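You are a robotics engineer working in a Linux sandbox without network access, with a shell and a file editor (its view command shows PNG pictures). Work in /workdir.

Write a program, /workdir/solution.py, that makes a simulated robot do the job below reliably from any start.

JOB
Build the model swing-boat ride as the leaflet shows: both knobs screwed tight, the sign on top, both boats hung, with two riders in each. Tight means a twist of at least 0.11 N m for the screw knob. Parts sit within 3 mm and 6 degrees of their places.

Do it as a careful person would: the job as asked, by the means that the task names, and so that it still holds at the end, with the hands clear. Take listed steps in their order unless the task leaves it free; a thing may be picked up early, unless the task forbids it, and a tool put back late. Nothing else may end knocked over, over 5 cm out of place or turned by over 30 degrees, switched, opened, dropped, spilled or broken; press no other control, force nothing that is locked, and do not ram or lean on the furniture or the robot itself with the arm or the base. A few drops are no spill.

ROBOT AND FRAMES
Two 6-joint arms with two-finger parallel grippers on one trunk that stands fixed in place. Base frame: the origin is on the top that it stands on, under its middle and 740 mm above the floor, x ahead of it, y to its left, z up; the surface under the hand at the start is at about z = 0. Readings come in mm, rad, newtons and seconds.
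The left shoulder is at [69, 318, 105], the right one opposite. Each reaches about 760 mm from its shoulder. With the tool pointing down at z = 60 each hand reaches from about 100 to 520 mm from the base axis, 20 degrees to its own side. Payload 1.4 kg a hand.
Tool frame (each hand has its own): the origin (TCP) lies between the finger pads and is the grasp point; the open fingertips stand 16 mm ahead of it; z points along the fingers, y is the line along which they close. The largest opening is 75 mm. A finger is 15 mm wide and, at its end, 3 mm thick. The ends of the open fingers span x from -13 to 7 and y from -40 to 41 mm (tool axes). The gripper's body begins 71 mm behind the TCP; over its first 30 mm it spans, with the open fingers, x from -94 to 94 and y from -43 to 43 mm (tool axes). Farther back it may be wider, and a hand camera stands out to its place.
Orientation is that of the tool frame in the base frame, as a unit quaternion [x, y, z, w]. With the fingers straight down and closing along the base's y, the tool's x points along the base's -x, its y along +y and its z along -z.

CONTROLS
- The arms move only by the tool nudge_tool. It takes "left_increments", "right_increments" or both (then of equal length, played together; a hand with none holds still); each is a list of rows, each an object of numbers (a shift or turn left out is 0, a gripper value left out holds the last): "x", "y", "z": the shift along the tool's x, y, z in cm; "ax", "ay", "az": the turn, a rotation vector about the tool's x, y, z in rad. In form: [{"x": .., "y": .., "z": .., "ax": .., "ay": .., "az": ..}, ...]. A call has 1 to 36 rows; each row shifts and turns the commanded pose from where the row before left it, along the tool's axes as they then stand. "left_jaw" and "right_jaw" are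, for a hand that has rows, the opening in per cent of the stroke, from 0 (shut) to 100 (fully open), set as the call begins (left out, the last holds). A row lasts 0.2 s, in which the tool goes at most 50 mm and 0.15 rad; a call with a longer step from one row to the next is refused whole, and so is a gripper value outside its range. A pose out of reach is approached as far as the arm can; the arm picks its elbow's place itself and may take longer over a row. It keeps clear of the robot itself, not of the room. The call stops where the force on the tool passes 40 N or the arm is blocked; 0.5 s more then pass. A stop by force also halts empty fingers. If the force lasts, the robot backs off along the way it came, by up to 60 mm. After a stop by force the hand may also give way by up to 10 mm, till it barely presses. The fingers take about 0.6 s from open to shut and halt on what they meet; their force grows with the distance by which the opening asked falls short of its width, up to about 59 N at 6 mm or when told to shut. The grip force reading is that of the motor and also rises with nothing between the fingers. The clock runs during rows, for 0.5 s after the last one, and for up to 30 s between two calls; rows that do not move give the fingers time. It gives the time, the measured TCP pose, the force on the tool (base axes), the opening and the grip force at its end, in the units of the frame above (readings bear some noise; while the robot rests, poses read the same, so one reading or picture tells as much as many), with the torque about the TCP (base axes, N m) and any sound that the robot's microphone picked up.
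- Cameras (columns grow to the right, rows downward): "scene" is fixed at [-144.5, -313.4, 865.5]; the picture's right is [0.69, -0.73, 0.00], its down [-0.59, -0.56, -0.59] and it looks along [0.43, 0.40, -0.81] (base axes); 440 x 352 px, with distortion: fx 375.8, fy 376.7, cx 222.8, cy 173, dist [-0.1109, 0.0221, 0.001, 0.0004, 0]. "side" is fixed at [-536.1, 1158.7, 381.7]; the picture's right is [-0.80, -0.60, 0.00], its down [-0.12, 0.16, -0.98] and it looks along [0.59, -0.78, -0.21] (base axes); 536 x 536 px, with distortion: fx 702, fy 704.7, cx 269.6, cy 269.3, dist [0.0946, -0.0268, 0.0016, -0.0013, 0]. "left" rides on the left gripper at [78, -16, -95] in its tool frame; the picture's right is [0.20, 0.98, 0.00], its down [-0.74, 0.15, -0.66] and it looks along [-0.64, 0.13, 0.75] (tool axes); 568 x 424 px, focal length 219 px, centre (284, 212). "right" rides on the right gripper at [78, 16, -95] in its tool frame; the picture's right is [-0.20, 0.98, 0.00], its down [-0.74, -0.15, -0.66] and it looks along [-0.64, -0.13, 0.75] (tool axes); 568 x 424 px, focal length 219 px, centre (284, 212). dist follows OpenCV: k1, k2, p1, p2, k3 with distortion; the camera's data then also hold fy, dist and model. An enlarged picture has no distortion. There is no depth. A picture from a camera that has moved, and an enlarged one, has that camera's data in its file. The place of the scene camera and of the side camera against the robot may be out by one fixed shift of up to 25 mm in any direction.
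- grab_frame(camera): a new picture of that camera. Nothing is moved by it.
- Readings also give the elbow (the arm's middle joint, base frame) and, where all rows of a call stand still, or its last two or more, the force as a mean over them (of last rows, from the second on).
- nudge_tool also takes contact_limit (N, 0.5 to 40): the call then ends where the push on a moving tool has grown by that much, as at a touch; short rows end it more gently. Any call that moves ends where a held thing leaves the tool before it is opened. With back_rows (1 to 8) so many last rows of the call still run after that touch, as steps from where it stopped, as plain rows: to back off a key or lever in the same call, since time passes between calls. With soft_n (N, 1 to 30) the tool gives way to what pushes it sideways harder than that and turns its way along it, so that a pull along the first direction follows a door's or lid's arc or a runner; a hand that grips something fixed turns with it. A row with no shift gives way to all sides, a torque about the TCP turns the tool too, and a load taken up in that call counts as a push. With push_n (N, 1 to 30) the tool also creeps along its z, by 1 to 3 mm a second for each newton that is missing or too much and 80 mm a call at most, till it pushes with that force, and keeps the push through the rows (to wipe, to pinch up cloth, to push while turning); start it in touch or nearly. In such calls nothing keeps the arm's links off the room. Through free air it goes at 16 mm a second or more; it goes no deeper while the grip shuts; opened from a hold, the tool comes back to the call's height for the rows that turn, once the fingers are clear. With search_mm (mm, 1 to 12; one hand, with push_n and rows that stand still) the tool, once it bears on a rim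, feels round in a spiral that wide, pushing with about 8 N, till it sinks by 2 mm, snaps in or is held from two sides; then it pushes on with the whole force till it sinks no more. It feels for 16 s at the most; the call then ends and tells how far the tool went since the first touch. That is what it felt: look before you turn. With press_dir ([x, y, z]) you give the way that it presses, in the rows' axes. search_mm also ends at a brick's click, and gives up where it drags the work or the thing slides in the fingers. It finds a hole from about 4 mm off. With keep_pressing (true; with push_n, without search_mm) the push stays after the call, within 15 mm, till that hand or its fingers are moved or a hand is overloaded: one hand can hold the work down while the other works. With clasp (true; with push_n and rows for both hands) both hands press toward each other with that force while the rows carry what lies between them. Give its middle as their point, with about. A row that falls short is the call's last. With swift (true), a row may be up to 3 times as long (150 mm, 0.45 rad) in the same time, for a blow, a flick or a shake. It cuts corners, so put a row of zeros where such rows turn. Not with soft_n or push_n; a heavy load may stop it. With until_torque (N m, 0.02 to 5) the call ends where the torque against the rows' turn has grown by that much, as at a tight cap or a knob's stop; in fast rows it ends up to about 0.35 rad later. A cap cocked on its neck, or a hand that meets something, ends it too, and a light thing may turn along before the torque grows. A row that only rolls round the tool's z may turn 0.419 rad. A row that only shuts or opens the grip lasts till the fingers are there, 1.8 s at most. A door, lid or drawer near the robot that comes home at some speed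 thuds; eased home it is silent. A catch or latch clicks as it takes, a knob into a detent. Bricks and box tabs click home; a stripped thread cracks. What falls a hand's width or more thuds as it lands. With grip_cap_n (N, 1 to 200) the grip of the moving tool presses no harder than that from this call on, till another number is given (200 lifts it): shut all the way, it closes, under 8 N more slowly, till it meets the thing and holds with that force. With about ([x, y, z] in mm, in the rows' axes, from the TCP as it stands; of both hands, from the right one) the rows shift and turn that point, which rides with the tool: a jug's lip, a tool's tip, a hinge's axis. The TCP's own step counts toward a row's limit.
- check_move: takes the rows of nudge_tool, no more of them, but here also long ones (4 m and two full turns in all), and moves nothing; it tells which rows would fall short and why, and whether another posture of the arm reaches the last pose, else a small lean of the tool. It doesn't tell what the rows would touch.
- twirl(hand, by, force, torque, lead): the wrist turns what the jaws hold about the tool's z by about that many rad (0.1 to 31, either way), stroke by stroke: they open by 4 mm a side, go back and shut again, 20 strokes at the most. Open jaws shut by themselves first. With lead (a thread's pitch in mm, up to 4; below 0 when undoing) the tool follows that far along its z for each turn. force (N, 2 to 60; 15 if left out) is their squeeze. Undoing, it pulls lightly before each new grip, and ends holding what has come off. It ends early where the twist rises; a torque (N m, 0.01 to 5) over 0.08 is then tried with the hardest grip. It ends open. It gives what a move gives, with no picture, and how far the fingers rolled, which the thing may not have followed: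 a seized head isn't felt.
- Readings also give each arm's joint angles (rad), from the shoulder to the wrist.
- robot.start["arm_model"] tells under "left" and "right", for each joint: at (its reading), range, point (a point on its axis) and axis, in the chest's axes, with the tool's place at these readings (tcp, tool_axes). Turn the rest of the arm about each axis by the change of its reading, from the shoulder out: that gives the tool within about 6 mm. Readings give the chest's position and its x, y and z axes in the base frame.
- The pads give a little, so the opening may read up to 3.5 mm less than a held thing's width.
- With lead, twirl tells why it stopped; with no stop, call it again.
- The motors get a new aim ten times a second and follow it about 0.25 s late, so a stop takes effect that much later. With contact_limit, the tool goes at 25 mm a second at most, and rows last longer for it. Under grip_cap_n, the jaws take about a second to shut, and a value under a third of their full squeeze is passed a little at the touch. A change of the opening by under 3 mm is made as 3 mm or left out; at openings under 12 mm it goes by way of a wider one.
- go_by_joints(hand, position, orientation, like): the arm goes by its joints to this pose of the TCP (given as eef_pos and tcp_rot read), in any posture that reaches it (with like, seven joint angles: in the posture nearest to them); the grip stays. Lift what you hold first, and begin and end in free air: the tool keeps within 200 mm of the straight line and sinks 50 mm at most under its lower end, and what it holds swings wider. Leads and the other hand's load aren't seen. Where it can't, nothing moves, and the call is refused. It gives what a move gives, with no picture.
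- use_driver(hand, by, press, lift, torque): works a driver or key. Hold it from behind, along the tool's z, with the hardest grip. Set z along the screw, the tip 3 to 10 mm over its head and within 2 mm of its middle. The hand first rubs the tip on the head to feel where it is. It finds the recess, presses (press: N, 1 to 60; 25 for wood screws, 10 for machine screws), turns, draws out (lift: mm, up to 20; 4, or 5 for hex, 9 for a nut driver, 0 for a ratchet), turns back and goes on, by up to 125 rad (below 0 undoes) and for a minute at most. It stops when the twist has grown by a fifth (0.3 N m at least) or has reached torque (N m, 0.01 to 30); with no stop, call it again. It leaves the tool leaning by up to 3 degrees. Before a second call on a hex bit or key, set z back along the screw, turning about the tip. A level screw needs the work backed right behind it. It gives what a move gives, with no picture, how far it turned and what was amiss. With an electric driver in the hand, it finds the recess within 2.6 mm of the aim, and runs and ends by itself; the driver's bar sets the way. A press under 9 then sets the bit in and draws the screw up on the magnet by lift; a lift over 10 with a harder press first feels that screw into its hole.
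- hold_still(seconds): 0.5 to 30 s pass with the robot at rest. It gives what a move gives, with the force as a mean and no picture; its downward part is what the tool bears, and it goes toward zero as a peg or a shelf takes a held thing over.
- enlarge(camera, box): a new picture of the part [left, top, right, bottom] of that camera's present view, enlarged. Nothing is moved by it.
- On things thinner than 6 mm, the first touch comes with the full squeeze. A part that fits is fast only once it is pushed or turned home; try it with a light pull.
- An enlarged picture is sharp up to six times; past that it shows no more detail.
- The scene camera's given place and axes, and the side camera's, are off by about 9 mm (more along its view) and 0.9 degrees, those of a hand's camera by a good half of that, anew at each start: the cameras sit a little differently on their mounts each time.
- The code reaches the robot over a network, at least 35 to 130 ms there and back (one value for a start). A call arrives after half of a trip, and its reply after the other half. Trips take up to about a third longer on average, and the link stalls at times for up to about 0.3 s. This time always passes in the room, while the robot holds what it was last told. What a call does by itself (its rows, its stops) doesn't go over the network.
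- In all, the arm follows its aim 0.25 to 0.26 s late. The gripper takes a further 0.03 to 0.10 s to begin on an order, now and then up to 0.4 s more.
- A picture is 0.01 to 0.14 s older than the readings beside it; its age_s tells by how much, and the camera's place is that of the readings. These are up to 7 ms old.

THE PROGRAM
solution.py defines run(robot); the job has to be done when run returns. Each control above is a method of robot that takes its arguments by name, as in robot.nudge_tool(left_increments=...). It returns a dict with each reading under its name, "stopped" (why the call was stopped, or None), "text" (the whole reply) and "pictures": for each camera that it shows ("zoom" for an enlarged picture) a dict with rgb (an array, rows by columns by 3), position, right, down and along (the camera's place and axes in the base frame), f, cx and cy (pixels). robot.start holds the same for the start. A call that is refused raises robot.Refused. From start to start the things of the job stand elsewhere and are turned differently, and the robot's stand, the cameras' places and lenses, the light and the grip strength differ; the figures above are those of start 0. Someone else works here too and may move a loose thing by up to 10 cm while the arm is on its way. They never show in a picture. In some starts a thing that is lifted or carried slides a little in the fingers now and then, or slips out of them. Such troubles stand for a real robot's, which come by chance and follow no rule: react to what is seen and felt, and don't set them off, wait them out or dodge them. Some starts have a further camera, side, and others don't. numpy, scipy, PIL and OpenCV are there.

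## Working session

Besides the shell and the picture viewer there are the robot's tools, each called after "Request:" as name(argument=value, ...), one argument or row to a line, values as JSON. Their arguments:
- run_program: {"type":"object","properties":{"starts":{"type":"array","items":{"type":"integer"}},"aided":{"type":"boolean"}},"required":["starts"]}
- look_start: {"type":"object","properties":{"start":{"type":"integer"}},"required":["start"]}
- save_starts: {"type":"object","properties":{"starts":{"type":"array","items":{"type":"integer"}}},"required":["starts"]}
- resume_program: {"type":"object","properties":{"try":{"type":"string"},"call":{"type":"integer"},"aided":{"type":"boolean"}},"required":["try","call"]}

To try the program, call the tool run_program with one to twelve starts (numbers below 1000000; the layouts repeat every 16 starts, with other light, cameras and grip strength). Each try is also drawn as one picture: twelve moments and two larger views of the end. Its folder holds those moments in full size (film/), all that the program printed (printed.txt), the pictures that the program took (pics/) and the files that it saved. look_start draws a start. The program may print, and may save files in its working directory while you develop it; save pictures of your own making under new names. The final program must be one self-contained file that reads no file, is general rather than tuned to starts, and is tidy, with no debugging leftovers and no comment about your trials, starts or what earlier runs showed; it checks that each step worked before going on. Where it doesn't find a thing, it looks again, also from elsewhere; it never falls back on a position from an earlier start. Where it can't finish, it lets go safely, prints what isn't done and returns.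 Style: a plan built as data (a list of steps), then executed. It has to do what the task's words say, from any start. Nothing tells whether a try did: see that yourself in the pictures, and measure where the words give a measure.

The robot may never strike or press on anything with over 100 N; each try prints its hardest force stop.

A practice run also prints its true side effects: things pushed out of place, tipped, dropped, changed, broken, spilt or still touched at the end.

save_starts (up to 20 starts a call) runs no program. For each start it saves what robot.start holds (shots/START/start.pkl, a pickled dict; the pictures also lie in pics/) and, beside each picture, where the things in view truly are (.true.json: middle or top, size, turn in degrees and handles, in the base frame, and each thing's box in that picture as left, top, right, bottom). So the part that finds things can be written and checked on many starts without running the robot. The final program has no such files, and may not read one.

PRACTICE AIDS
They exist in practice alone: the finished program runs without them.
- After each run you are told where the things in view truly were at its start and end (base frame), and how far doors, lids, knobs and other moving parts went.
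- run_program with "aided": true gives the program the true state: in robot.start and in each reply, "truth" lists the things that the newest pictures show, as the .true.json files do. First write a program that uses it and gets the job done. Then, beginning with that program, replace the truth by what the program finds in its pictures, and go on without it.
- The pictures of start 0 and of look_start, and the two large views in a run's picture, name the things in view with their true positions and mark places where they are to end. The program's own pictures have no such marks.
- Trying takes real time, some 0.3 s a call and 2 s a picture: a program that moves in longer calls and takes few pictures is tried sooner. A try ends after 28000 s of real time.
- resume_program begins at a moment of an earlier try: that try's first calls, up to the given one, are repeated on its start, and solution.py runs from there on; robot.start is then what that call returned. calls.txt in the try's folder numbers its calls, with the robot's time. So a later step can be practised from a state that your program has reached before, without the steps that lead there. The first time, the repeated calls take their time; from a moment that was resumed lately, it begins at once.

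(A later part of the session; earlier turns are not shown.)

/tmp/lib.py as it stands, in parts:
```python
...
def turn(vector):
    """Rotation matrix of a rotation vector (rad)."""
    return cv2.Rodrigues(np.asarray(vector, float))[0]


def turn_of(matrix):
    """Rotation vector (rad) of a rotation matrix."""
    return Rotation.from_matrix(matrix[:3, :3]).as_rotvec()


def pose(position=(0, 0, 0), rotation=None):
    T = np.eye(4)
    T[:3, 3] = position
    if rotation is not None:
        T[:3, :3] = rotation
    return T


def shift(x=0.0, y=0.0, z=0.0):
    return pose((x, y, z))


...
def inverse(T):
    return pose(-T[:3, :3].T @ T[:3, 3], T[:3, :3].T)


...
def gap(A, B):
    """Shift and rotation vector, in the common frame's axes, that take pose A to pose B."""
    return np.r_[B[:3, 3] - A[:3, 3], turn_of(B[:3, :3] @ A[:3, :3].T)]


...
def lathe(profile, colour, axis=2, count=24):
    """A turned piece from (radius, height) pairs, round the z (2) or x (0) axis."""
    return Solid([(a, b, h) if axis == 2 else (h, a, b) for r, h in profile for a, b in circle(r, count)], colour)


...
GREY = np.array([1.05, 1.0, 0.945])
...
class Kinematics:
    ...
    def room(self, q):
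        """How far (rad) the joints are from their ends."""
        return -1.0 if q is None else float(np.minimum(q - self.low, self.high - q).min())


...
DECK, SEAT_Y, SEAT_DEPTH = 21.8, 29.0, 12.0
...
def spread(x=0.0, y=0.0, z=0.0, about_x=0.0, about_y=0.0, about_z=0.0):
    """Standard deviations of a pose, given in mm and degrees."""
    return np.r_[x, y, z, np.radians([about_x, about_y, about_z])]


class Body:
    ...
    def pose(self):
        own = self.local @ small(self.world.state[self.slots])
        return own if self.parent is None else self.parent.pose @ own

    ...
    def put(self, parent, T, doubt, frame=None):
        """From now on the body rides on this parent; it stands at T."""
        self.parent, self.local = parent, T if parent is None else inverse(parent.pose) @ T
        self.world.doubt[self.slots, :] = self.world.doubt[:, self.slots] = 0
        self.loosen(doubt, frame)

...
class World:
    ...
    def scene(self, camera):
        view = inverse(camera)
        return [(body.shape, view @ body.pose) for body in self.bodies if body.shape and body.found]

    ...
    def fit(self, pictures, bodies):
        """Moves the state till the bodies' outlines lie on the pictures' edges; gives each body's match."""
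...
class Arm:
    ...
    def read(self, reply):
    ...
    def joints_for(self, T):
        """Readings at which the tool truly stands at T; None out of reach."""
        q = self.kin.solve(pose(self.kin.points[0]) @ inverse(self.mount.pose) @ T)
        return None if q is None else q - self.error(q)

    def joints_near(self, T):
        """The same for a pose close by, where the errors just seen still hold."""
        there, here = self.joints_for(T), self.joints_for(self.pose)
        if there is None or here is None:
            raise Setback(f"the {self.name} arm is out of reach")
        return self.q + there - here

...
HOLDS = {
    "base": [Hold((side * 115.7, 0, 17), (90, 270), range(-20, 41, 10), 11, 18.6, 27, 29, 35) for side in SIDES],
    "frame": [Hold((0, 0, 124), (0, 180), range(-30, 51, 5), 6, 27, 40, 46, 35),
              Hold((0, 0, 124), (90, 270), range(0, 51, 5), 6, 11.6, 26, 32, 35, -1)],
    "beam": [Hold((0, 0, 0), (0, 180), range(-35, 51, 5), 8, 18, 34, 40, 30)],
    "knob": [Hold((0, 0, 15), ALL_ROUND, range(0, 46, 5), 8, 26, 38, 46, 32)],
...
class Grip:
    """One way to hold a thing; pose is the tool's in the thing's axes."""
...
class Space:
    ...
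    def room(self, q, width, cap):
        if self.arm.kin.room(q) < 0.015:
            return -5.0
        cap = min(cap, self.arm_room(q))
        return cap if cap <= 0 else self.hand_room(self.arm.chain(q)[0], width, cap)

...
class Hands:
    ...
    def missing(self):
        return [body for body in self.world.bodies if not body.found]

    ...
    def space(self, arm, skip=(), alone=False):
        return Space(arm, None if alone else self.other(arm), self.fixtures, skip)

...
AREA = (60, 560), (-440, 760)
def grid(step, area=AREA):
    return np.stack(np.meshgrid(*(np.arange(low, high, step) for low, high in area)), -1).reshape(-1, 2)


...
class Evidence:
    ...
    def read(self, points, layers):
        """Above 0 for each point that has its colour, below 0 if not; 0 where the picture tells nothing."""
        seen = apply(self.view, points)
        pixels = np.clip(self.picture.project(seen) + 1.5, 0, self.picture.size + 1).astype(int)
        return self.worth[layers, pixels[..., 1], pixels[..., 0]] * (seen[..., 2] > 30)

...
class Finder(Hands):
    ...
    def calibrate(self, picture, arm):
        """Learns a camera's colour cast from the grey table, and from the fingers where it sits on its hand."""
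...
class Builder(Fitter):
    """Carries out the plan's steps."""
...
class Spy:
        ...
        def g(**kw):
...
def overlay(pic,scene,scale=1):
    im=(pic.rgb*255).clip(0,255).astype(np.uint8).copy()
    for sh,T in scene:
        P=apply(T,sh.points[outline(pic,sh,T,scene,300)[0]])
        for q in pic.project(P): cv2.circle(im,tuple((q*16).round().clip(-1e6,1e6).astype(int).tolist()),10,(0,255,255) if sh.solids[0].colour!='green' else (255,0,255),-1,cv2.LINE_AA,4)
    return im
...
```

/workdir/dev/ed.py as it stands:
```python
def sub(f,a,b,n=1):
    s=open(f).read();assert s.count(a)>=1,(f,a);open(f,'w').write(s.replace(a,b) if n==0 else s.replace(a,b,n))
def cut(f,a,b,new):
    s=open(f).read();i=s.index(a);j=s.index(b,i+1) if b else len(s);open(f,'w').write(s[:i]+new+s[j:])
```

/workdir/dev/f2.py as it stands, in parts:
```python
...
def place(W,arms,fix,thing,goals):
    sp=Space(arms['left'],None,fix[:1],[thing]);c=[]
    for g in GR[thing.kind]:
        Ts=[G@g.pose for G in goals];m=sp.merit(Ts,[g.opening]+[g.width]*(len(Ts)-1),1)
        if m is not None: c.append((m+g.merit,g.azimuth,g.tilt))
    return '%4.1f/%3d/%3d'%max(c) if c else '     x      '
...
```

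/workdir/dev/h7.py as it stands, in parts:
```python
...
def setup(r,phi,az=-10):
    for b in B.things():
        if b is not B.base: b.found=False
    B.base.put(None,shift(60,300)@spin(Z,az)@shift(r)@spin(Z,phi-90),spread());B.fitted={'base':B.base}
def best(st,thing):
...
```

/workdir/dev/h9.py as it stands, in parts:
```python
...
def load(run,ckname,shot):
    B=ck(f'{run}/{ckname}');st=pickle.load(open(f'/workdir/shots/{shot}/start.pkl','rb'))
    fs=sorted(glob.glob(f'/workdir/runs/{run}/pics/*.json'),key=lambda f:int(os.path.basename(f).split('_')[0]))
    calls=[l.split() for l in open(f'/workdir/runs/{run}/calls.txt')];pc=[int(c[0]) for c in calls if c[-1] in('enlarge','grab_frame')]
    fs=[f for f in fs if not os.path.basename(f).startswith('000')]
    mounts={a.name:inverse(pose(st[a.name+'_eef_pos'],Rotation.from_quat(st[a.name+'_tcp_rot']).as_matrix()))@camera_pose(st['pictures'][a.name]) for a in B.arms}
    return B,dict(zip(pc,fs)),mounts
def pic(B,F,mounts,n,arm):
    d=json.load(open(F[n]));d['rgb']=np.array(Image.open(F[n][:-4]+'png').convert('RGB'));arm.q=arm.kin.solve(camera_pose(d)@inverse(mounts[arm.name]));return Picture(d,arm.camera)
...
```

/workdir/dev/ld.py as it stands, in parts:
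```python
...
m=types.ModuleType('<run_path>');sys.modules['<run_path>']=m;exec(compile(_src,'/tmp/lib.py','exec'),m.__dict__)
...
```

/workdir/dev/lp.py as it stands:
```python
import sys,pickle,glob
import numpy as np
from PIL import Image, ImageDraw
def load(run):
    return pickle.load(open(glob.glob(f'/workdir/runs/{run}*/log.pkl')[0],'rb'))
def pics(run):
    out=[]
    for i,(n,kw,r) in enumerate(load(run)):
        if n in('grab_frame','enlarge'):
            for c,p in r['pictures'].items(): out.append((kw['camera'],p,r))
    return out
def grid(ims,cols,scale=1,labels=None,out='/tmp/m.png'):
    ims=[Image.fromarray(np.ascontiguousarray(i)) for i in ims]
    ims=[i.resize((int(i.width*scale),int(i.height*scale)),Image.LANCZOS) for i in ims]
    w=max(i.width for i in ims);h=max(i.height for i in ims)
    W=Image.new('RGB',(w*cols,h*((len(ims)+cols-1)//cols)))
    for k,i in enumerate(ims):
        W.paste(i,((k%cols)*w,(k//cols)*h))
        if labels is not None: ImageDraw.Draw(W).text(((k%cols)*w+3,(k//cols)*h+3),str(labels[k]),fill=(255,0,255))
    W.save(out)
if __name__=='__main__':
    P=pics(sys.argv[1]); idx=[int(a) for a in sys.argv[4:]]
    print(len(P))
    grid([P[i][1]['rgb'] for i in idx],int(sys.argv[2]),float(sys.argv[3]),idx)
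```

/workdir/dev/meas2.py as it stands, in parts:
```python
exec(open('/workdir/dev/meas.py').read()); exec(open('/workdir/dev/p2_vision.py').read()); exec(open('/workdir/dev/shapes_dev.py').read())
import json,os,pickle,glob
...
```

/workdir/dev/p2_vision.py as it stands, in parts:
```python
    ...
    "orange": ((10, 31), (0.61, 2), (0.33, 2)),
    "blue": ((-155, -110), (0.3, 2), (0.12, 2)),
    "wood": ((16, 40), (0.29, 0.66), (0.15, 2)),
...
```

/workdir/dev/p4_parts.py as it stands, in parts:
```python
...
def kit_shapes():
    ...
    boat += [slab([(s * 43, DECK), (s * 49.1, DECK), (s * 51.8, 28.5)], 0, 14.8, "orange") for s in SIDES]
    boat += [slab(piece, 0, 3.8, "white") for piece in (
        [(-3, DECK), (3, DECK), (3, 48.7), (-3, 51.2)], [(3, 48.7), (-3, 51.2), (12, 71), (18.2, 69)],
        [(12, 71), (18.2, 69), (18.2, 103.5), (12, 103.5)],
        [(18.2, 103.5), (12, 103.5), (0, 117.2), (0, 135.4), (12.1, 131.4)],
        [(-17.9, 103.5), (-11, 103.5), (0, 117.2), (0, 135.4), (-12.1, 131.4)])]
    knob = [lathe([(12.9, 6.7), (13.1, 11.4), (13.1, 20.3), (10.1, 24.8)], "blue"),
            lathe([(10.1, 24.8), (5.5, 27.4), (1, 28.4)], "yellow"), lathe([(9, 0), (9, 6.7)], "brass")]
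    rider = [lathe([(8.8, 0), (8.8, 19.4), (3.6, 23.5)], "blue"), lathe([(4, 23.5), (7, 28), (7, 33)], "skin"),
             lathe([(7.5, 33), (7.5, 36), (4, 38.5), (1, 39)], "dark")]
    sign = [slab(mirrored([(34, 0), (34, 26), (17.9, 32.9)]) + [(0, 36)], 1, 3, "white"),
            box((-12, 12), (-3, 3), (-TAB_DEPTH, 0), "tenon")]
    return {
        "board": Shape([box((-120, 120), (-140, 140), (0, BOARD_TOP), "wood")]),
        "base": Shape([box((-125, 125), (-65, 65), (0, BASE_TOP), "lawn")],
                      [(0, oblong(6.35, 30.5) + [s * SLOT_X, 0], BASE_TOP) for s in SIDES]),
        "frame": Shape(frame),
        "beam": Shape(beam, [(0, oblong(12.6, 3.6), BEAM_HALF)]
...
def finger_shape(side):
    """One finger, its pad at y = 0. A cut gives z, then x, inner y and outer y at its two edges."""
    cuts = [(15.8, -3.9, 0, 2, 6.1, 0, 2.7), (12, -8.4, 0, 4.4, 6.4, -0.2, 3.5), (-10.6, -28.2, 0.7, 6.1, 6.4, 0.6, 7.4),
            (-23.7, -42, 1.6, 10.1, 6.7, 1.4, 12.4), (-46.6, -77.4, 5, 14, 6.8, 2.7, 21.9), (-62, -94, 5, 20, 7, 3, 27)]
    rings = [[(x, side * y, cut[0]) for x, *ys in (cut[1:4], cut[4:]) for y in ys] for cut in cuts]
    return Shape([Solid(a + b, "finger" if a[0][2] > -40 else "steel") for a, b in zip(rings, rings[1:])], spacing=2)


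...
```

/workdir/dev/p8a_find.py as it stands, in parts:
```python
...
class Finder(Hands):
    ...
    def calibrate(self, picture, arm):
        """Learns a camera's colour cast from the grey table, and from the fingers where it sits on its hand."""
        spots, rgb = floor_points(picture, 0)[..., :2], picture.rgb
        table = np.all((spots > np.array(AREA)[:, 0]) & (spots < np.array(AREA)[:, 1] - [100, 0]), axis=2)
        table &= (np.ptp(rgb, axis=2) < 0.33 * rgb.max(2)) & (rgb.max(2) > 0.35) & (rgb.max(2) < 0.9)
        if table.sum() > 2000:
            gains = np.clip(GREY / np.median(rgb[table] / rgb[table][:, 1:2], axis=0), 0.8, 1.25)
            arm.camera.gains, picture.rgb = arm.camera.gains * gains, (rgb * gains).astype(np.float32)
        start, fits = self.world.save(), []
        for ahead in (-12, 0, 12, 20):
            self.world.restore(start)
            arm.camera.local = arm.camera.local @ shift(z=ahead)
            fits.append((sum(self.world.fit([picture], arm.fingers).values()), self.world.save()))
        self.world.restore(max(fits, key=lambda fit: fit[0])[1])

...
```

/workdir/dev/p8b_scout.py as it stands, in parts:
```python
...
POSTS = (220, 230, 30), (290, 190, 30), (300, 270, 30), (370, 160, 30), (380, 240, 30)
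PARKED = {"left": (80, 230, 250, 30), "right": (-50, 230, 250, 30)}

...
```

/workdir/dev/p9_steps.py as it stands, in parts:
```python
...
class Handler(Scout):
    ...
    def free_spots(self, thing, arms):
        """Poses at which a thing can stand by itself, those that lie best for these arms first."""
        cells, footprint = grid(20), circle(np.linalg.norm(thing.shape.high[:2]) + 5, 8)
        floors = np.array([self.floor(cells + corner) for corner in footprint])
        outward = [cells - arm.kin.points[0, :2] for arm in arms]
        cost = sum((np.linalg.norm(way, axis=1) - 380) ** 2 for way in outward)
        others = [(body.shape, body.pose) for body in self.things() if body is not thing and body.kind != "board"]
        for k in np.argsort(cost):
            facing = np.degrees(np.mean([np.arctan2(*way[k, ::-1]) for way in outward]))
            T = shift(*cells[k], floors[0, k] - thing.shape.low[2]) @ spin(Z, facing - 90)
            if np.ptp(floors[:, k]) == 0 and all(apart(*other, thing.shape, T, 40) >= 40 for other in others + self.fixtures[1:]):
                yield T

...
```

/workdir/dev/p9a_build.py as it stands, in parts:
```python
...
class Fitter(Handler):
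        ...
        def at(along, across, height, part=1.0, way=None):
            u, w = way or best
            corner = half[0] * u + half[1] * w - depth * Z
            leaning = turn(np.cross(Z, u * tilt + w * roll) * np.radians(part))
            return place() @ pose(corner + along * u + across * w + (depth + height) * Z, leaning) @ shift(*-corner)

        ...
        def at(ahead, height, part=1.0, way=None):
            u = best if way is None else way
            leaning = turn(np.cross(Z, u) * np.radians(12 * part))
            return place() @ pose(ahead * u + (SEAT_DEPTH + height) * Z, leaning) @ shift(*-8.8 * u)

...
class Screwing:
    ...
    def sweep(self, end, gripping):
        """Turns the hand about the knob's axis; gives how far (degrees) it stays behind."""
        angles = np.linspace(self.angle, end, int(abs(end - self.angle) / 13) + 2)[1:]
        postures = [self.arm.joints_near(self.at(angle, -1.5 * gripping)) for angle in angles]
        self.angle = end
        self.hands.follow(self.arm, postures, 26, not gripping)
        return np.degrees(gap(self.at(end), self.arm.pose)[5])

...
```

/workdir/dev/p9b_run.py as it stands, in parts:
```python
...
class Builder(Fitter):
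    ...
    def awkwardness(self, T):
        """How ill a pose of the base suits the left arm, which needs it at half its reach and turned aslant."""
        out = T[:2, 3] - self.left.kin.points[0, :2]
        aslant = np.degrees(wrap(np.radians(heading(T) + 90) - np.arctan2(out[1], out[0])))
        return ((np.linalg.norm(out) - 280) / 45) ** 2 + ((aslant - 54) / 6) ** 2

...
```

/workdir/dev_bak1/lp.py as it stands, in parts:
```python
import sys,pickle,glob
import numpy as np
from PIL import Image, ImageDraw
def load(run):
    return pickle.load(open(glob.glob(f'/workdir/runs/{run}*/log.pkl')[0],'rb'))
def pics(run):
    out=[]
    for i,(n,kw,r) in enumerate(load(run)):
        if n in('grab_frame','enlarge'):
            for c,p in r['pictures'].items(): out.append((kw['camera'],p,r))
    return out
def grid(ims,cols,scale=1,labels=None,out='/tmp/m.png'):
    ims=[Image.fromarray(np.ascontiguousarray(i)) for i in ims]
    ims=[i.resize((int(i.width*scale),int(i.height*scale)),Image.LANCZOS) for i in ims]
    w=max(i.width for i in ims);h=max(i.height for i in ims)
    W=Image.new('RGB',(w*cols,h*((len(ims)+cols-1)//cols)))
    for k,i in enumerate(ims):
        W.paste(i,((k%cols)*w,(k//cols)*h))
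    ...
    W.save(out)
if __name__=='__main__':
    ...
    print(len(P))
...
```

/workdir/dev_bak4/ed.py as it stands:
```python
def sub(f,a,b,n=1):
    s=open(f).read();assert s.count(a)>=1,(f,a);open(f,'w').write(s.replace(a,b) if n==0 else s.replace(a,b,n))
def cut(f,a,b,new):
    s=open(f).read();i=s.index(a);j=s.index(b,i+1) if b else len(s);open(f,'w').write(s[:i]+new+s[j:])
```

View /tmp/m.png

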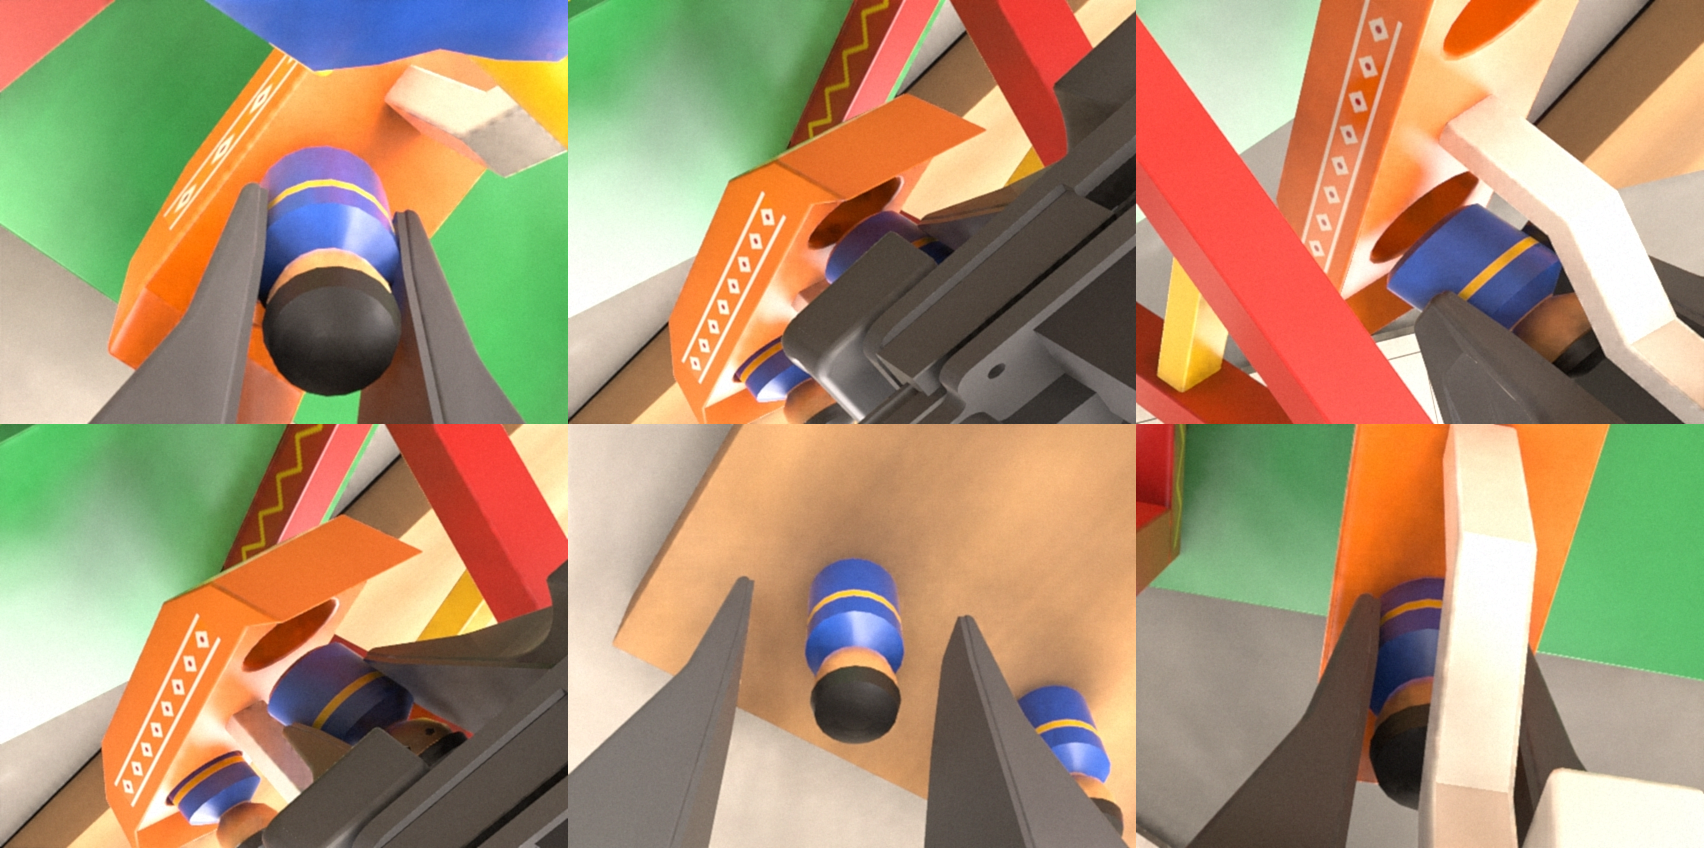

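```bash
cd /workdir/dev; cp -r /workdir/dev /workdir/dev_bak5 2>/dev/null; cat > /tmp/e.py <<'E'
exec(open('/workdir/dev/ed.py').read())
sub('p2_vision.py','"blue": ((-155, -110),','"blue": ((-155, -75),')
sub('p4_parts.py','''    rider = [lathe([(8.8, 0), (8.8, 19.4), (3.6, 23.5)], "blue"), lathe([(4, 23.5), (7, 28), (7, 33)], "skin"),
''','''    rider = [lathe([(8.8, 0), (8.8, 12.2)], "blue"), lathe([(8.8, 12.2), (8.8, 14.2)], "belt"),
             lathe([(8.8, 14.2), (8.8, 19.4), (3.6, 23.5)], "blue"), lathe([(4, 23.5), (7, 28), (7, 33)], "skin"),
''')
sub('p4_parts.py','(-62, -94, 5, 20, 7, 3, 27)]','(-55, -95, 5, 28, 7, 3, 27),\n            (-62, -95, 5, 28, 7, 3, 27)]')
sub('p9a_build.py','''        postures = [self.arm.joints_near(self.at(angle, -1.5 * gripping)) for angle in angles]
''','''        up = gap(self.at(self.angle), self.arm.pose)[2] - 2 if gripping else 0
        postures = [self.arm.joints_near(self.at(angle, up)) for angle in angles]
''')
sub('p9_steps.py','cells, footprint = grid(20), circle','cells, footprint = grid(20, ((160, 500), AREA[1])), circle')
sub('p8b_scout.py','PARKED = {"left": (80, 230, 250, 30), "right": (-50, 230, 250, 30)}','PARKED = {"left": (80, 280, 250, 30), "right": (-50, 290, 250, 30)}')
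sub('p9b_run.py','((aslant - 54) / 6)','((aslant - 61) / 6)')
E
python3 /tmp/e.py
cat > h12.py <<'E'
exec(open('/workdir/dev/ld.py').read())
m.Dev=type('Dev',(Builder,),{})
for d in sorted(glob.glob('/workdir/runs/051_*')+glob.glob('/workdir/runs/048_*')):
    fs=sorted(glob.glob(d+'/ck_*'),key=lambda f:int(f.split('_')[-2]))
    out=[]
    for f in (fs[1],fs[-1]):
        B=pickle.load(open(f,'rb'))[0]
        for a in B.arms:
            nom=np.array([78,-16 if a.name=='left' else 16,-95]);out.append(((a.camera.local[:3,3]-nom)@a.camera.local[:3,:3]).round())
    print(d[-12:],*out)
E
OMP_NUM_THREADS=1 python3 h12.py
```

```text
s/048_start0 [-0.  6. -3.] [-2.  2.  3.] [-1.  6. -2.] [-2.  2.  3.]
/048_start15 [ -2.   5. -11.] [ 1.  0. -0.] [-2.  4. -9.] [ 1.  0. -0.]
s/048_start3 [5. 7. 5.] [ 4.  3. -9.] [4. 6. 6.] [ 5.  3. -8.]
s/048_start4 [ 0.  3. -0.] [  2.   1. -10.] [0. 3. 1.] [ 3.  2. -9.]
s/048_start6 [-3. -3.  1.] [4. 2. 1.] [-4. -4.  2.] [4. 2. 2.]
s/048_start7 [ -0.  -3. -11.] [ -2.   9. -22.] [ -1.  -3. -10.] [ -2.   8. -21.]
s/048_start8 [  1.   4. -10.] [ -8.   5. -12.] [ 0.  3. -8.] [ -7.   5. -12.]
s/048_start9 [-1. -1.  1.] [ 0.  2. -1.] [-2. -1.  2.] [ 0.  3. -1.]
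051_start101 [-1.  2.  4.] [-5. -3.  7.] [-2.  1.  5.] [-5. -3.  7.]
051_start106 [-6. -2. -8.] [  3.   8. -23.] [-7. -2. -8.] [  4.   7. -20.]
051_start107 [-0.  4. -2.] [-3.  2.  2.] [-1.  3. -1.] [-3.  2.  3.]
051_start110 [-1.  2. -9.] [-3. -2. -3.] [-2.  1. -8.] [-2. -2. -3.]
051_start117 [3. 0. 2.] [-0.  3.  2.] [ 3. -0.  3.] [-0.  3.  2.]
051_start122 [ 5.  0. -2.] [  0.  10. -19.] [ 5.  0. -1.] [  2.   8. -16.]
051_start126 [ 7. -0.  3.] [-1. -4. -8.] [ 7. -1.  4.] [ 0. -3. -8.]
s/051_start7 [ -0.  -3. -11.] [ -2.   9. -21.] [ -1.  -3. -10.] [ -2.   6. -16.]
```

```bash
cd /workdir/dev; cat > h13.py <<'E'
src=open('/workdir/dev/h9.py').read().split("if __name__")[0];exec(src)
ims=[]
for run,shot in (('051_start7',7),('051_start106',10),('051_start122',10),('051_start107',11)):
    B,F,mounts=load(run,'ck_*_1.pkl',shot);L,R=B.arms
    n=min(k for k in F if F[k].endswith('right.json'))
    p=pic(B,F,mounts,n,R);B.calibrate(p,R)
    nom=np.array([78,16,-95]);print(run,n,((R.camera.local[:3,3]-nom)@R.camera.local[:3,:3]).round(),R.width,B.world.fit([p],R.fingers).values(),np.degrees(turn_of(inverse(mounts['right'])@R.camera.local)))
    ims.append(overlay(p,B.world.scene(R.camera.pose))[170:424,60:560])
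import lp;lp.grid(ims,2,1.8,['']*len(ims))
E
OMP_NUM_THREADS=1 python3 h13.py
```

```text
051_start7 14 [ -1.   9. -21.] 75.0 dict_values([np.float64(0.547945205479452), np.float64(0.17333333333333334)]) [-0.24 -0.24 -0.18]
051_start106 14 [  4.  10. -24.] 75.1 dict_values([np.float64(0.375), np.float64(0.40540540540540543)]) [0.83 0.03 0.27]
051_start122 13 [  2.   8. -19.] 74.9 dict_values([np.float64(0.29333333333333333), np.float64(0.2676056338028169)]) [-0.13 -0.41 -0.5 ]
051_start107 14 [  4.   4. -18.] 75.0 dict_values([np.float64(0.49333333333333335), np.float64(0.16216216216216217)]) [-0.55  0.58 -0.2 ]
```

View /tmp/m.png

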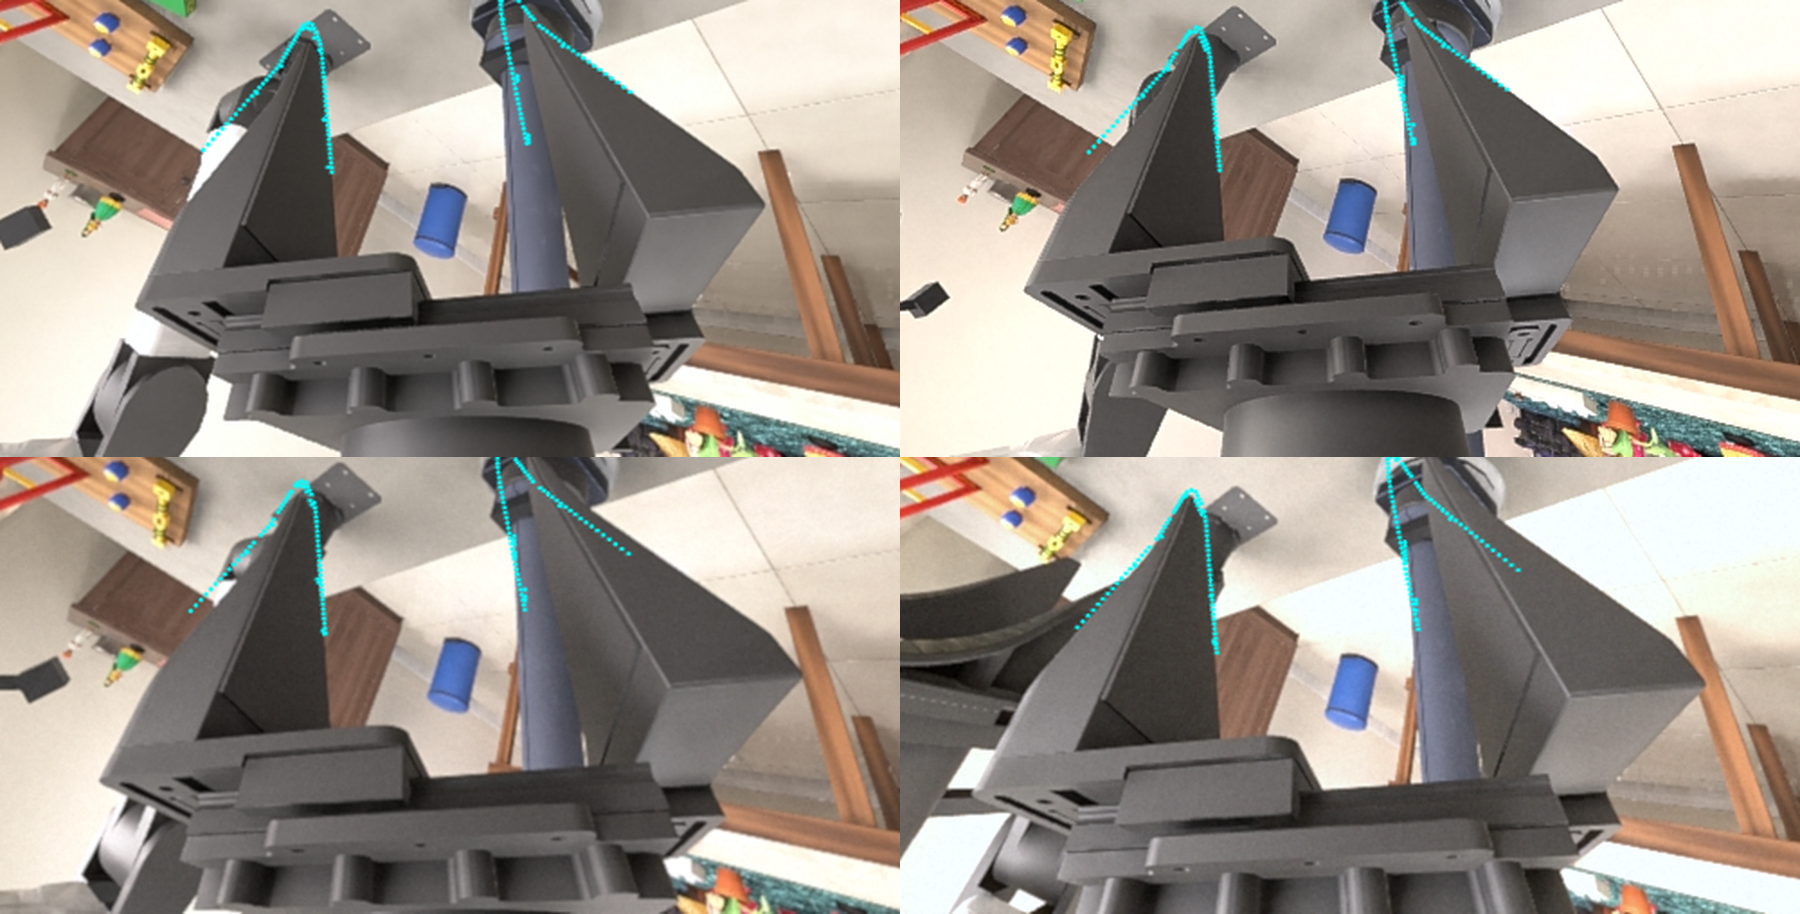

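```bash
cd /workdir/dev; cat > h14.py <<'E'
src=open('/workdir/dev/h9.py').read().split("if __name__")[0];exec(src)
ims=[]
class Rb: pass
for k in range(16):
    r=Rb();r.start=pickle.load(open(f'/workdir/shots/{k}/start.pkl','rb'));B=Builder(r);row=[]
    for A in B.arms:
        p=A.lens;B.calibrate(p,A);nom=np.array([78,-16 if A.name=='left' else 16,-95])
        row+=[((A.camera.local[:3,3]-nom)@A.camera.local[:3,:3]).round(),np.round(list(B.world.fit([p],A.fingers).values()),2)]
        if k in (0,3,7,10,12,14): ims.append(overlay(p,B.world.scene(A.camera.pose))[130:330,130:480])
    print(k,*row)
import lp;lp.grid(ims,4,1.25,['']*len(ims))
E
OMP_NUM_THREADS=1 python3 h14.py
```

```text
0 [-1.  6. -3.] [0.95 0.88] [-1.  1.  3.] [0.78 0.87]
1 [ 3. -0.  7.] [0.71 0.78] [ 2. -4.  3.] [0.81 0.95]
2 [ 1. -1. 18.] [0.81 0.76] [10. -1. -3.] [0.84 0.82]
3 [5. 6. 6.] [0.87 0.8 ] [ 5.  1. -6.] [0.88 0.94]
4 [-1.  3.  1.] [0.95 0.84] [ 3.  2. -9.] [0.82 0.91]
5 [ 1. -5.  1.] [0.95 0.82] [-1.  0. -9.] [0.78 0.87]
6 [-3. -4.  1.] [0.86 0.73] [5. 2. 2.] [0.76 0.93]
7 [ -0.  -3. -10.] [0.84 0.74] [-5.  1. -7.] [0.77 0.87]
8 [  0.   3. -10.] [0.84 0.75] [ -7.   5. -12.] [0.78 0.88]
9 [-0. -1.  1.] [0.75 0.79] [ 1.  2. -1.] [0.82 0.88]
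10 [ 0. -0.  9.] [0.84 0.76] [ 2.  2. -1.] [0.81 0.95]
11 [-1. -1.  4.] [0.82 0.77] [-2. -4.  7.] [0.82 0.94]
12 [-2. -2. 10.] [0.64 0.79] [ -0.  -3. -12.] [0.75 0.94]
13 [ 3. -7. -6.] [0.63 0.83] [-1. -2.  3.] [0.82 0.95]
14 [ 0. -2.  1.] [0.83 0.75] [ 2.  0. -2.] [0.82 0.94]
15 [-2.  4. -9.] [0.95 0.51] [ 1. -0. -0.] [0.88 0.8 ]
```

View /tmp/m.png

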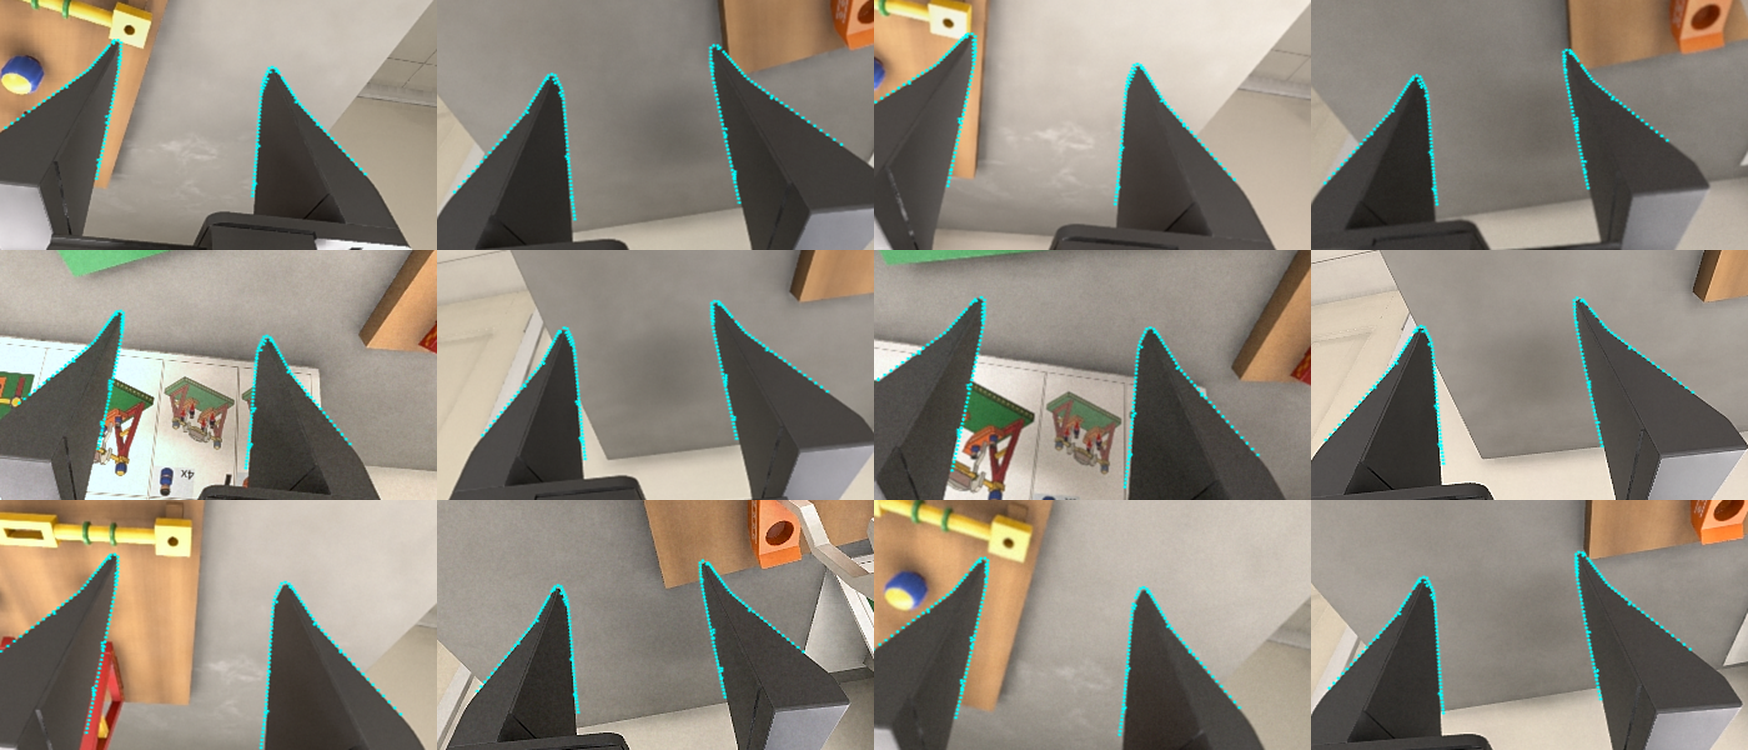

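```bash
cd /workdir/dev; cat > /tmp/e.py <<'E'
exec(open('/workdir/dev/ed.py').read())
sub('p8a_find.py','''        """Learns a camera's colour cast from the grey table, and from the fingers where it sits on its hand."""''',
'''        """Learns a camera's colour cast from the grey table, and from the fingers in its first picture where it sits."""''')
sub('p8a_find.py','''            gains = np.clip(GREY / np.median(rgb[table] / rgb[table][:, 1:2], axis=0), 0.8, 1.25)
            arm.camera.gains, picture.rgb = arm.camera.gains * gains, (rgb * gains).astype(np.float32)
''','''            gains = np.clip(GREY / np.median(rgb[table] / rgb[table][:, 1:2], axis=0), 0.8, 1.25).astype(np.float32)
            arm.camera.gains, picture.rgb, arm.lens.rgb = arm.camera.gains * gains, rgb * gains, arm.lens.rgb * gains
''')
sub('p8a_find.py','self.world.fit([picture], arm.fingers).values()','self.world.fit([arm.lens], arm.fingers).values()')
E
python3 /tmp/e.py; cat dry.py; cat h7.py | head -40
```

```text
# offline dry run: perfect perception, no physics
exec(open('/workdir/dev/ld.py').read())
import json,time
def layout(n):
    tr={}
    for f in glob.glob(f'/workdir/shots/{n}/pics/*.true.json'):
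        for t in json.load(open(f))['things']: tr[t['name']]=t
    return true_things(list(tr.values()))
OFF=float(os.environ.get('OFF',0))
class R:
    def __init__(s,n): s.start=pickle.load(open(f'/workdir/shots/{n}/start.pkl','rb'))
class Dry(Builder):
    def __init__(s,n,jit=None):
        super().__init__(R(n));s.log=[];s.calls=0
        L=layout(n)
        for k,T in L:
            b=next(b for b in s.missing() if b.kind==k);b.found=True;b.sightings=2;b.put(None,T,spread())
        for a in s.arms: a.q=a.command=a.aim=a.joints_for(a.posted(*PARKED[a.name]))
        far=max(apply(b.pose,b.shape.corners)[:,0].max() for b in s.things('board'))
        s.fixtures.append((Shape([box((0,100),(-250,600),(0,300),'')],spacing=100),shift(far+10)@spin(Y,25)))
    def follow(s,arm,postures,pace=30,free=True):
        s.calls+=1
        for q in postures:
            if arm.kin.room(q)<0.01: s.log.append(f'!limit{np.argmin(np.minimum(q-arm.kin.low,arm.kin.high-q))+1}')
        arm.q=arm.command=arm.aim=postures[-1]
    def send(s,*a,**k): s.calls+=1
    def jaw(s,arm,o,cap=0):
        s.calls+=1;arm.width=o if o else s.want
        for f,sd in zip(arm.fingers,SIDES): f.local=shift(y=sd*arm.width/2)
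    def grasp(s,arm,thing,grip):
        s.want=grip.width-1;s.log.append(f'{arm.name[0].upper()}{thing.kind[:3]}/t{grip.tilt}'+('w' if grip.width==11.6 else '')+(str(thing.pose[:2,3].round()) if thing.kind in('boat',) else ''));super().grasp(arm,thing,grip)
    def park(s,arm): s.log.append('park'+arm.name[0]);super().park(arm)
    def view(s,arm): s.calls+=1
    def scan(s,*a): pass
    def look(s,*a): s.calls+=2;return {b:1 for b in s.things()}
    def stir(s,*a): pass
    def centre(s,st):
        b=s.fitted[st.name];b.local=b.local@shift(OFF);super().centre(st)
    def trace(s,*a): pass
    def post(s,poses,point,r):
        q=s.right.q;super().post(poses,point,r)
        with s.left.supposing(s.left.joints_near(poses[0])):
            e=np.vstack([apply(b.pose,b.shape.points) for b in s.things()]);e=e[np.linalg.norm(e-point,axis=1)<r][::5]
            s.log.append(('*' if s.right.q is not q else '')+'o%.1f'%(s.sight(s.right,e).mean()))
    def screw_old(s,arm,place):
        hold=inverse(arm.held.local);sp=s.space(arm,[arm.held])
        free=lambda a:all(sp.merit([place()@shift(z=z)@spin(Z,a)@hold],[38],.8) is not None for z in(0,7))
        s.log.append('sw%d'%sum(5*len(list(itertools.takewhile(free,range(5*sd,130*sd,5*sd)))) for sd in(1,-1)))
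        s.carry(arm,place());s.let_go(arm,s.base,place(),spread())
    def fit_knob(s,arm,place,b): s.carry(arm,place()@shift(z=6.5));s.let_go(arm,s.base,place()@shift(z=6.5),spread())
    def tighten(s,st):
        k=s.fitted[st.name];w=Screwing(s,s.left,k,lambda:s.base.pose@st.place);s.log.append(f"sw{w.first-w.last}t{w.grip.tilt}")
        P=[w.at(a,u) for a in range(w.last,w.first+1,10) for u in(0,32)];s.make_way(s.left,P);s.travel(s.left,w.at(w.angle,32));s.post(P,w.place()[:3,3],60);s.glide(s.left,w.at(w.angle));w.sweep(w.last,True);k.put(s.base,w.place(),spread());s.glide(s.left,w.at(w.angle,32))
def rphi(B):
    o=B.base.pose[:2,3]-B.left.kin.points[0,:2];return round(np.linalg.norm(o)),round(heading(B.base.pose)+90-np.degrees(np.arctan2(o[1],o[0])))
if __name__=='__main__':
  for n in map(int,sys.argv[1:]):
    t0=time.time();B=Dry(n);P=B.base.pose;a=rphi(B)
    for st in PLAN:
        try: getattr(B,st.action)(st)
        except Setback as e: B.log.append(f'FAIL {st.name}: {e}');break
        B.log.append('|')
    g=gap(P,B.base.pose);print(n,a,rphi(B),'moved',round(np.linalg.norm(g[:3])),round(np.degrees(g[5])),' '.join(B.log),B.calls,round(time.time()-t0),flush=True)
exec(open('/workdir/dev/dry.py').read().split("if __name__")[0])
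B=Dry(1);L=B.left
def setup(r,phi,az=-10):
    for b in B.things():
        if b is not B.base: b.found=False
    B.base.put(None,shift(60,300)@spin(Z,az)@shift(r)@spin(Z,phi-90),spread());B.fitted={'base':B.base}
def best(st,thing):
    par=B.fitted[st.on];S=[par.pose@st.place@shift(*o) for o in WAYS[st.kind].stations];sp=B.space(L,[thing],True);out=(-9,0,0,0,0)
    for g in grips_for(st.kind):
      for tn in (TURNS[st.kind] if st.kind in('frame','beam') else (0,)):
        qs=[L.joints_for(T@spin(Z,tn)@g.pose) for T in S];jr=min(L.kin.room(q) for q in qs)
        if jr<0.05: continue
        room=12
        for q,w in zip(qs,[g.release]+[g.width]*9):
            room=sp.room(q,w,room)
            if room<1: break
        if room>=1: out=max(out,(np.log(room)+np.log(min(jr,.22))/2,room,jr,g.azimuth,g.tilt))
    return out
steps=[s for s in PLAN if s.action=='mount']
for r in map(int,sys.argv[1:]):
  for phi in (35,42,49,56,63,70):
    setup(r,phi);row=[]
    for st in steps:
        thing=next(b for b in B.missing() if b.kind==st.kind);o=best(st,thing)
        row.append(f"{st.kind[:2]}{o[1]:2.0f}/{o[2]*100:2.0f}"+(f"({o[3]},{o[4]})" if st.kind=='rider' else ''))
        thing.found=True;thing.put(B.fitted[st.on],B.fitted[st.on].pose@st.place,spread());B.fitted[st.name]=thing
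    print(r,phi,' '.join(row),flush=True)
```

```bash
cd /workdir/dev; cat > h15.py <<'E'
exec(open('/workdir/dev/h7.py').read().split("for r in map")[0])
for r,phi in ((275,44),(275,52),(290,50)):
    setup(r,phi)
    for st in steps:
        thing=next(b for b in B.missing() if b.kind==st.kind)
        if st.kind=='rider':
            o=best(st,thing);g=Grip(HOLDS['rider'][0],o[3],o[4]);P=B.fitted[st.on].pose@st.place;sp=B.space(L,[thing],True);outw=np.sign(st.place[1,3])
            for tilt in (12,18):
                row=[]
                for a in range(-180,180,30):
                    u=outw*np.array([-np.sin(np.radians(a)),np.cos(np.radians(a)),0])
                    at=lambda ah,h:P@pose(ah*u+(SEAT_DEPTH+h)*Z,turn(np.cross(Z,u)*np.radians(tilt)))@shift(*-8.8*u)
                    qs=[L.joints_for(T@g.pose) for T in (at(4,5),at(10,-3.5))];jr=min(L.kin.room(q) for q in qs)
                    row.append('   -  ' if jr<.02 else f"{min(sp.room(q,16.3,12) for q in qs):3.0f}/{jr*100:2.0f}")
                print(r,phi,st.name[:4],st.on[:5],f'{o[1]:2.0f}/{o[2]*100:2.0f} {o[3]:3d} {o[4]:3d}',tilt,' '.join(row))
        thing.found=True;thing.put(B.fitted[st.on],B.fitted[st.on].pose@st.place,spread());B.fitted[st.name]=thing
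E
OMP_NUM_THREADS=1 python3 h15.py
```

```text
275 44 far  right  3/19  90   0 12  -1/39  -0/27  -3/13   3/ 2    -      -    -2/ 4   4/15   4/29   1/40  -3/47  -0/47
275 44 far  right  3/19  90   0 18  -4/47  -5/28  -4/ 8    -      -      -      -    -2/11   4/31  -2/49  -4/59  -4/59
275 44 near right  3/25 280  -5 12  -3/11  -2/10  -1/13   4/19   3/26   2/31   4/36   5/32   5/21   4/13  -1/10  -3/12
275 44 near right  3/25 280  -5 18  -4/ 5  -1/ 3  -2/ 7   1/16   1/27   0/35   3/42   4/31   4/15   3/ 3    -      -  
275 44 far  left   3/24  90   0 12  -3/45  -1/36  -3/25   1/16   4/ 9   5/ 7   6/10   5/17   4/27   3/38  -3/45  -0/48
275 44 far  left   3/24  90   0 18  -5/53  -5/40  -2/23  -2/ 9    -      -      -     5/11   4/26   3/42  -4/54  -4/55
275 44 near left   3/22 290  -5 12  -3/ 7  -4/ 2  -4/ 3   1/10   5/21   3/29   4/34   5/31   5/23   3/16  -4/12  -4/11
275 44 near left   3/22 290  -5 18    -      -      -    -0/ 3   3/19   2/21   2/28   3/32   4/20   1/10  -2/ 4  -3/ 3
275 52 far  right  3/19  90   0 12  -1/37  -0/24  -3/11    -      -      -    -3/ 6   5/18   4/32   1/43  -3/48  -0/46
275 52 far  right  3/19  90   0 18  -4/44  -5/24  -4/ 4    -      -      -      -     2/15   4/35  -2/52  -4/61  -4/58
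275 52 near right  3/28 280  -5 12  -3/20  -2/24  -1/27   4/34   3/40   2/45   4/40   5/28   5/17   4/10  -1/ 8  -3/11
275 52 near right  3/28 280  -5 18  -4/13  -1/17  -2/23   1/32   1/41   0/49   3/44   4/25   4/10    -      -      -  
275 52 far  left   3/25  90   0 12  -3/43  -1/34  -3/23   1/14   4/ 9   5/ 9   6/13   5/20   4/30   3/40  -3/47  -0/48
275 52 far  left   3/25  90   0 18  -5/50  -5/35  -2/19  -2/ 6    -      -     5/ 4   5/15   4/30   3/45  -4/54  -4/52
275 52 near left   3/24 290  -5 12  -3/16  -4/21  -4/24   1/32   5/32   3/33   4/36   5/28   5/20   3/14  -4/11  -4/12
275 52 near left   3/24 290  -5 18  -4/10  -5/11  -3/15  -0/27   3/24   2/26   2/35   3/27   4/15   1/ 7  -2/ 3  -3/ 3
290 50 far  right  2/15 110  -5 12  -3/35  -4/22  -3/ 8    -      -      -      -    -2/13   5/26   3/38  -4/45  -4/43
290 50 far  right  2/15 110  -5 18  -4/43  -5/23    -      -      -      -      -    -3/ 9   4/29   1/48  -2/58  -3/56
290 50 near right  3/28 280  -5 12  -3/18  -2/19  -1/23   4/28   3/34   2/39   4/42   5/29   5/18   4/10  -1/ 7  -3/10
290 50 near right  3/28 280  -5 18  -4/11  -1/12  -2/18   1/26   1/35   0/43   3/46   4/27   4/10    -      -      -  
290 50 far  left   3/24  90   0 12  -3/43  -1/34  -3/23   1/13   4/ 7   5/ 6   6/10   5/19   4/29   3/40  -3/47  -0/48
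290 50 far  left   3/24  90   0 18  -5/51  -5/36  -2/19  -2/ 5    -      -      -     5/13   4/29   3/45  -4/56  -4/57
290 50 near left   3/26 290  -5 12  -3/17  -4/16  -4/19   1/26   5/34   3/35   4/40   5/31   5/22   3/15  -4/11  -4/12
290 50 near left   3/26 290  -5 18  -4/ 9  -5/ 7  -3/10  -0/21   3/26   2/27   2/36   3/30   4/17   1/ 8  -2/ 3  -3/ 3
```

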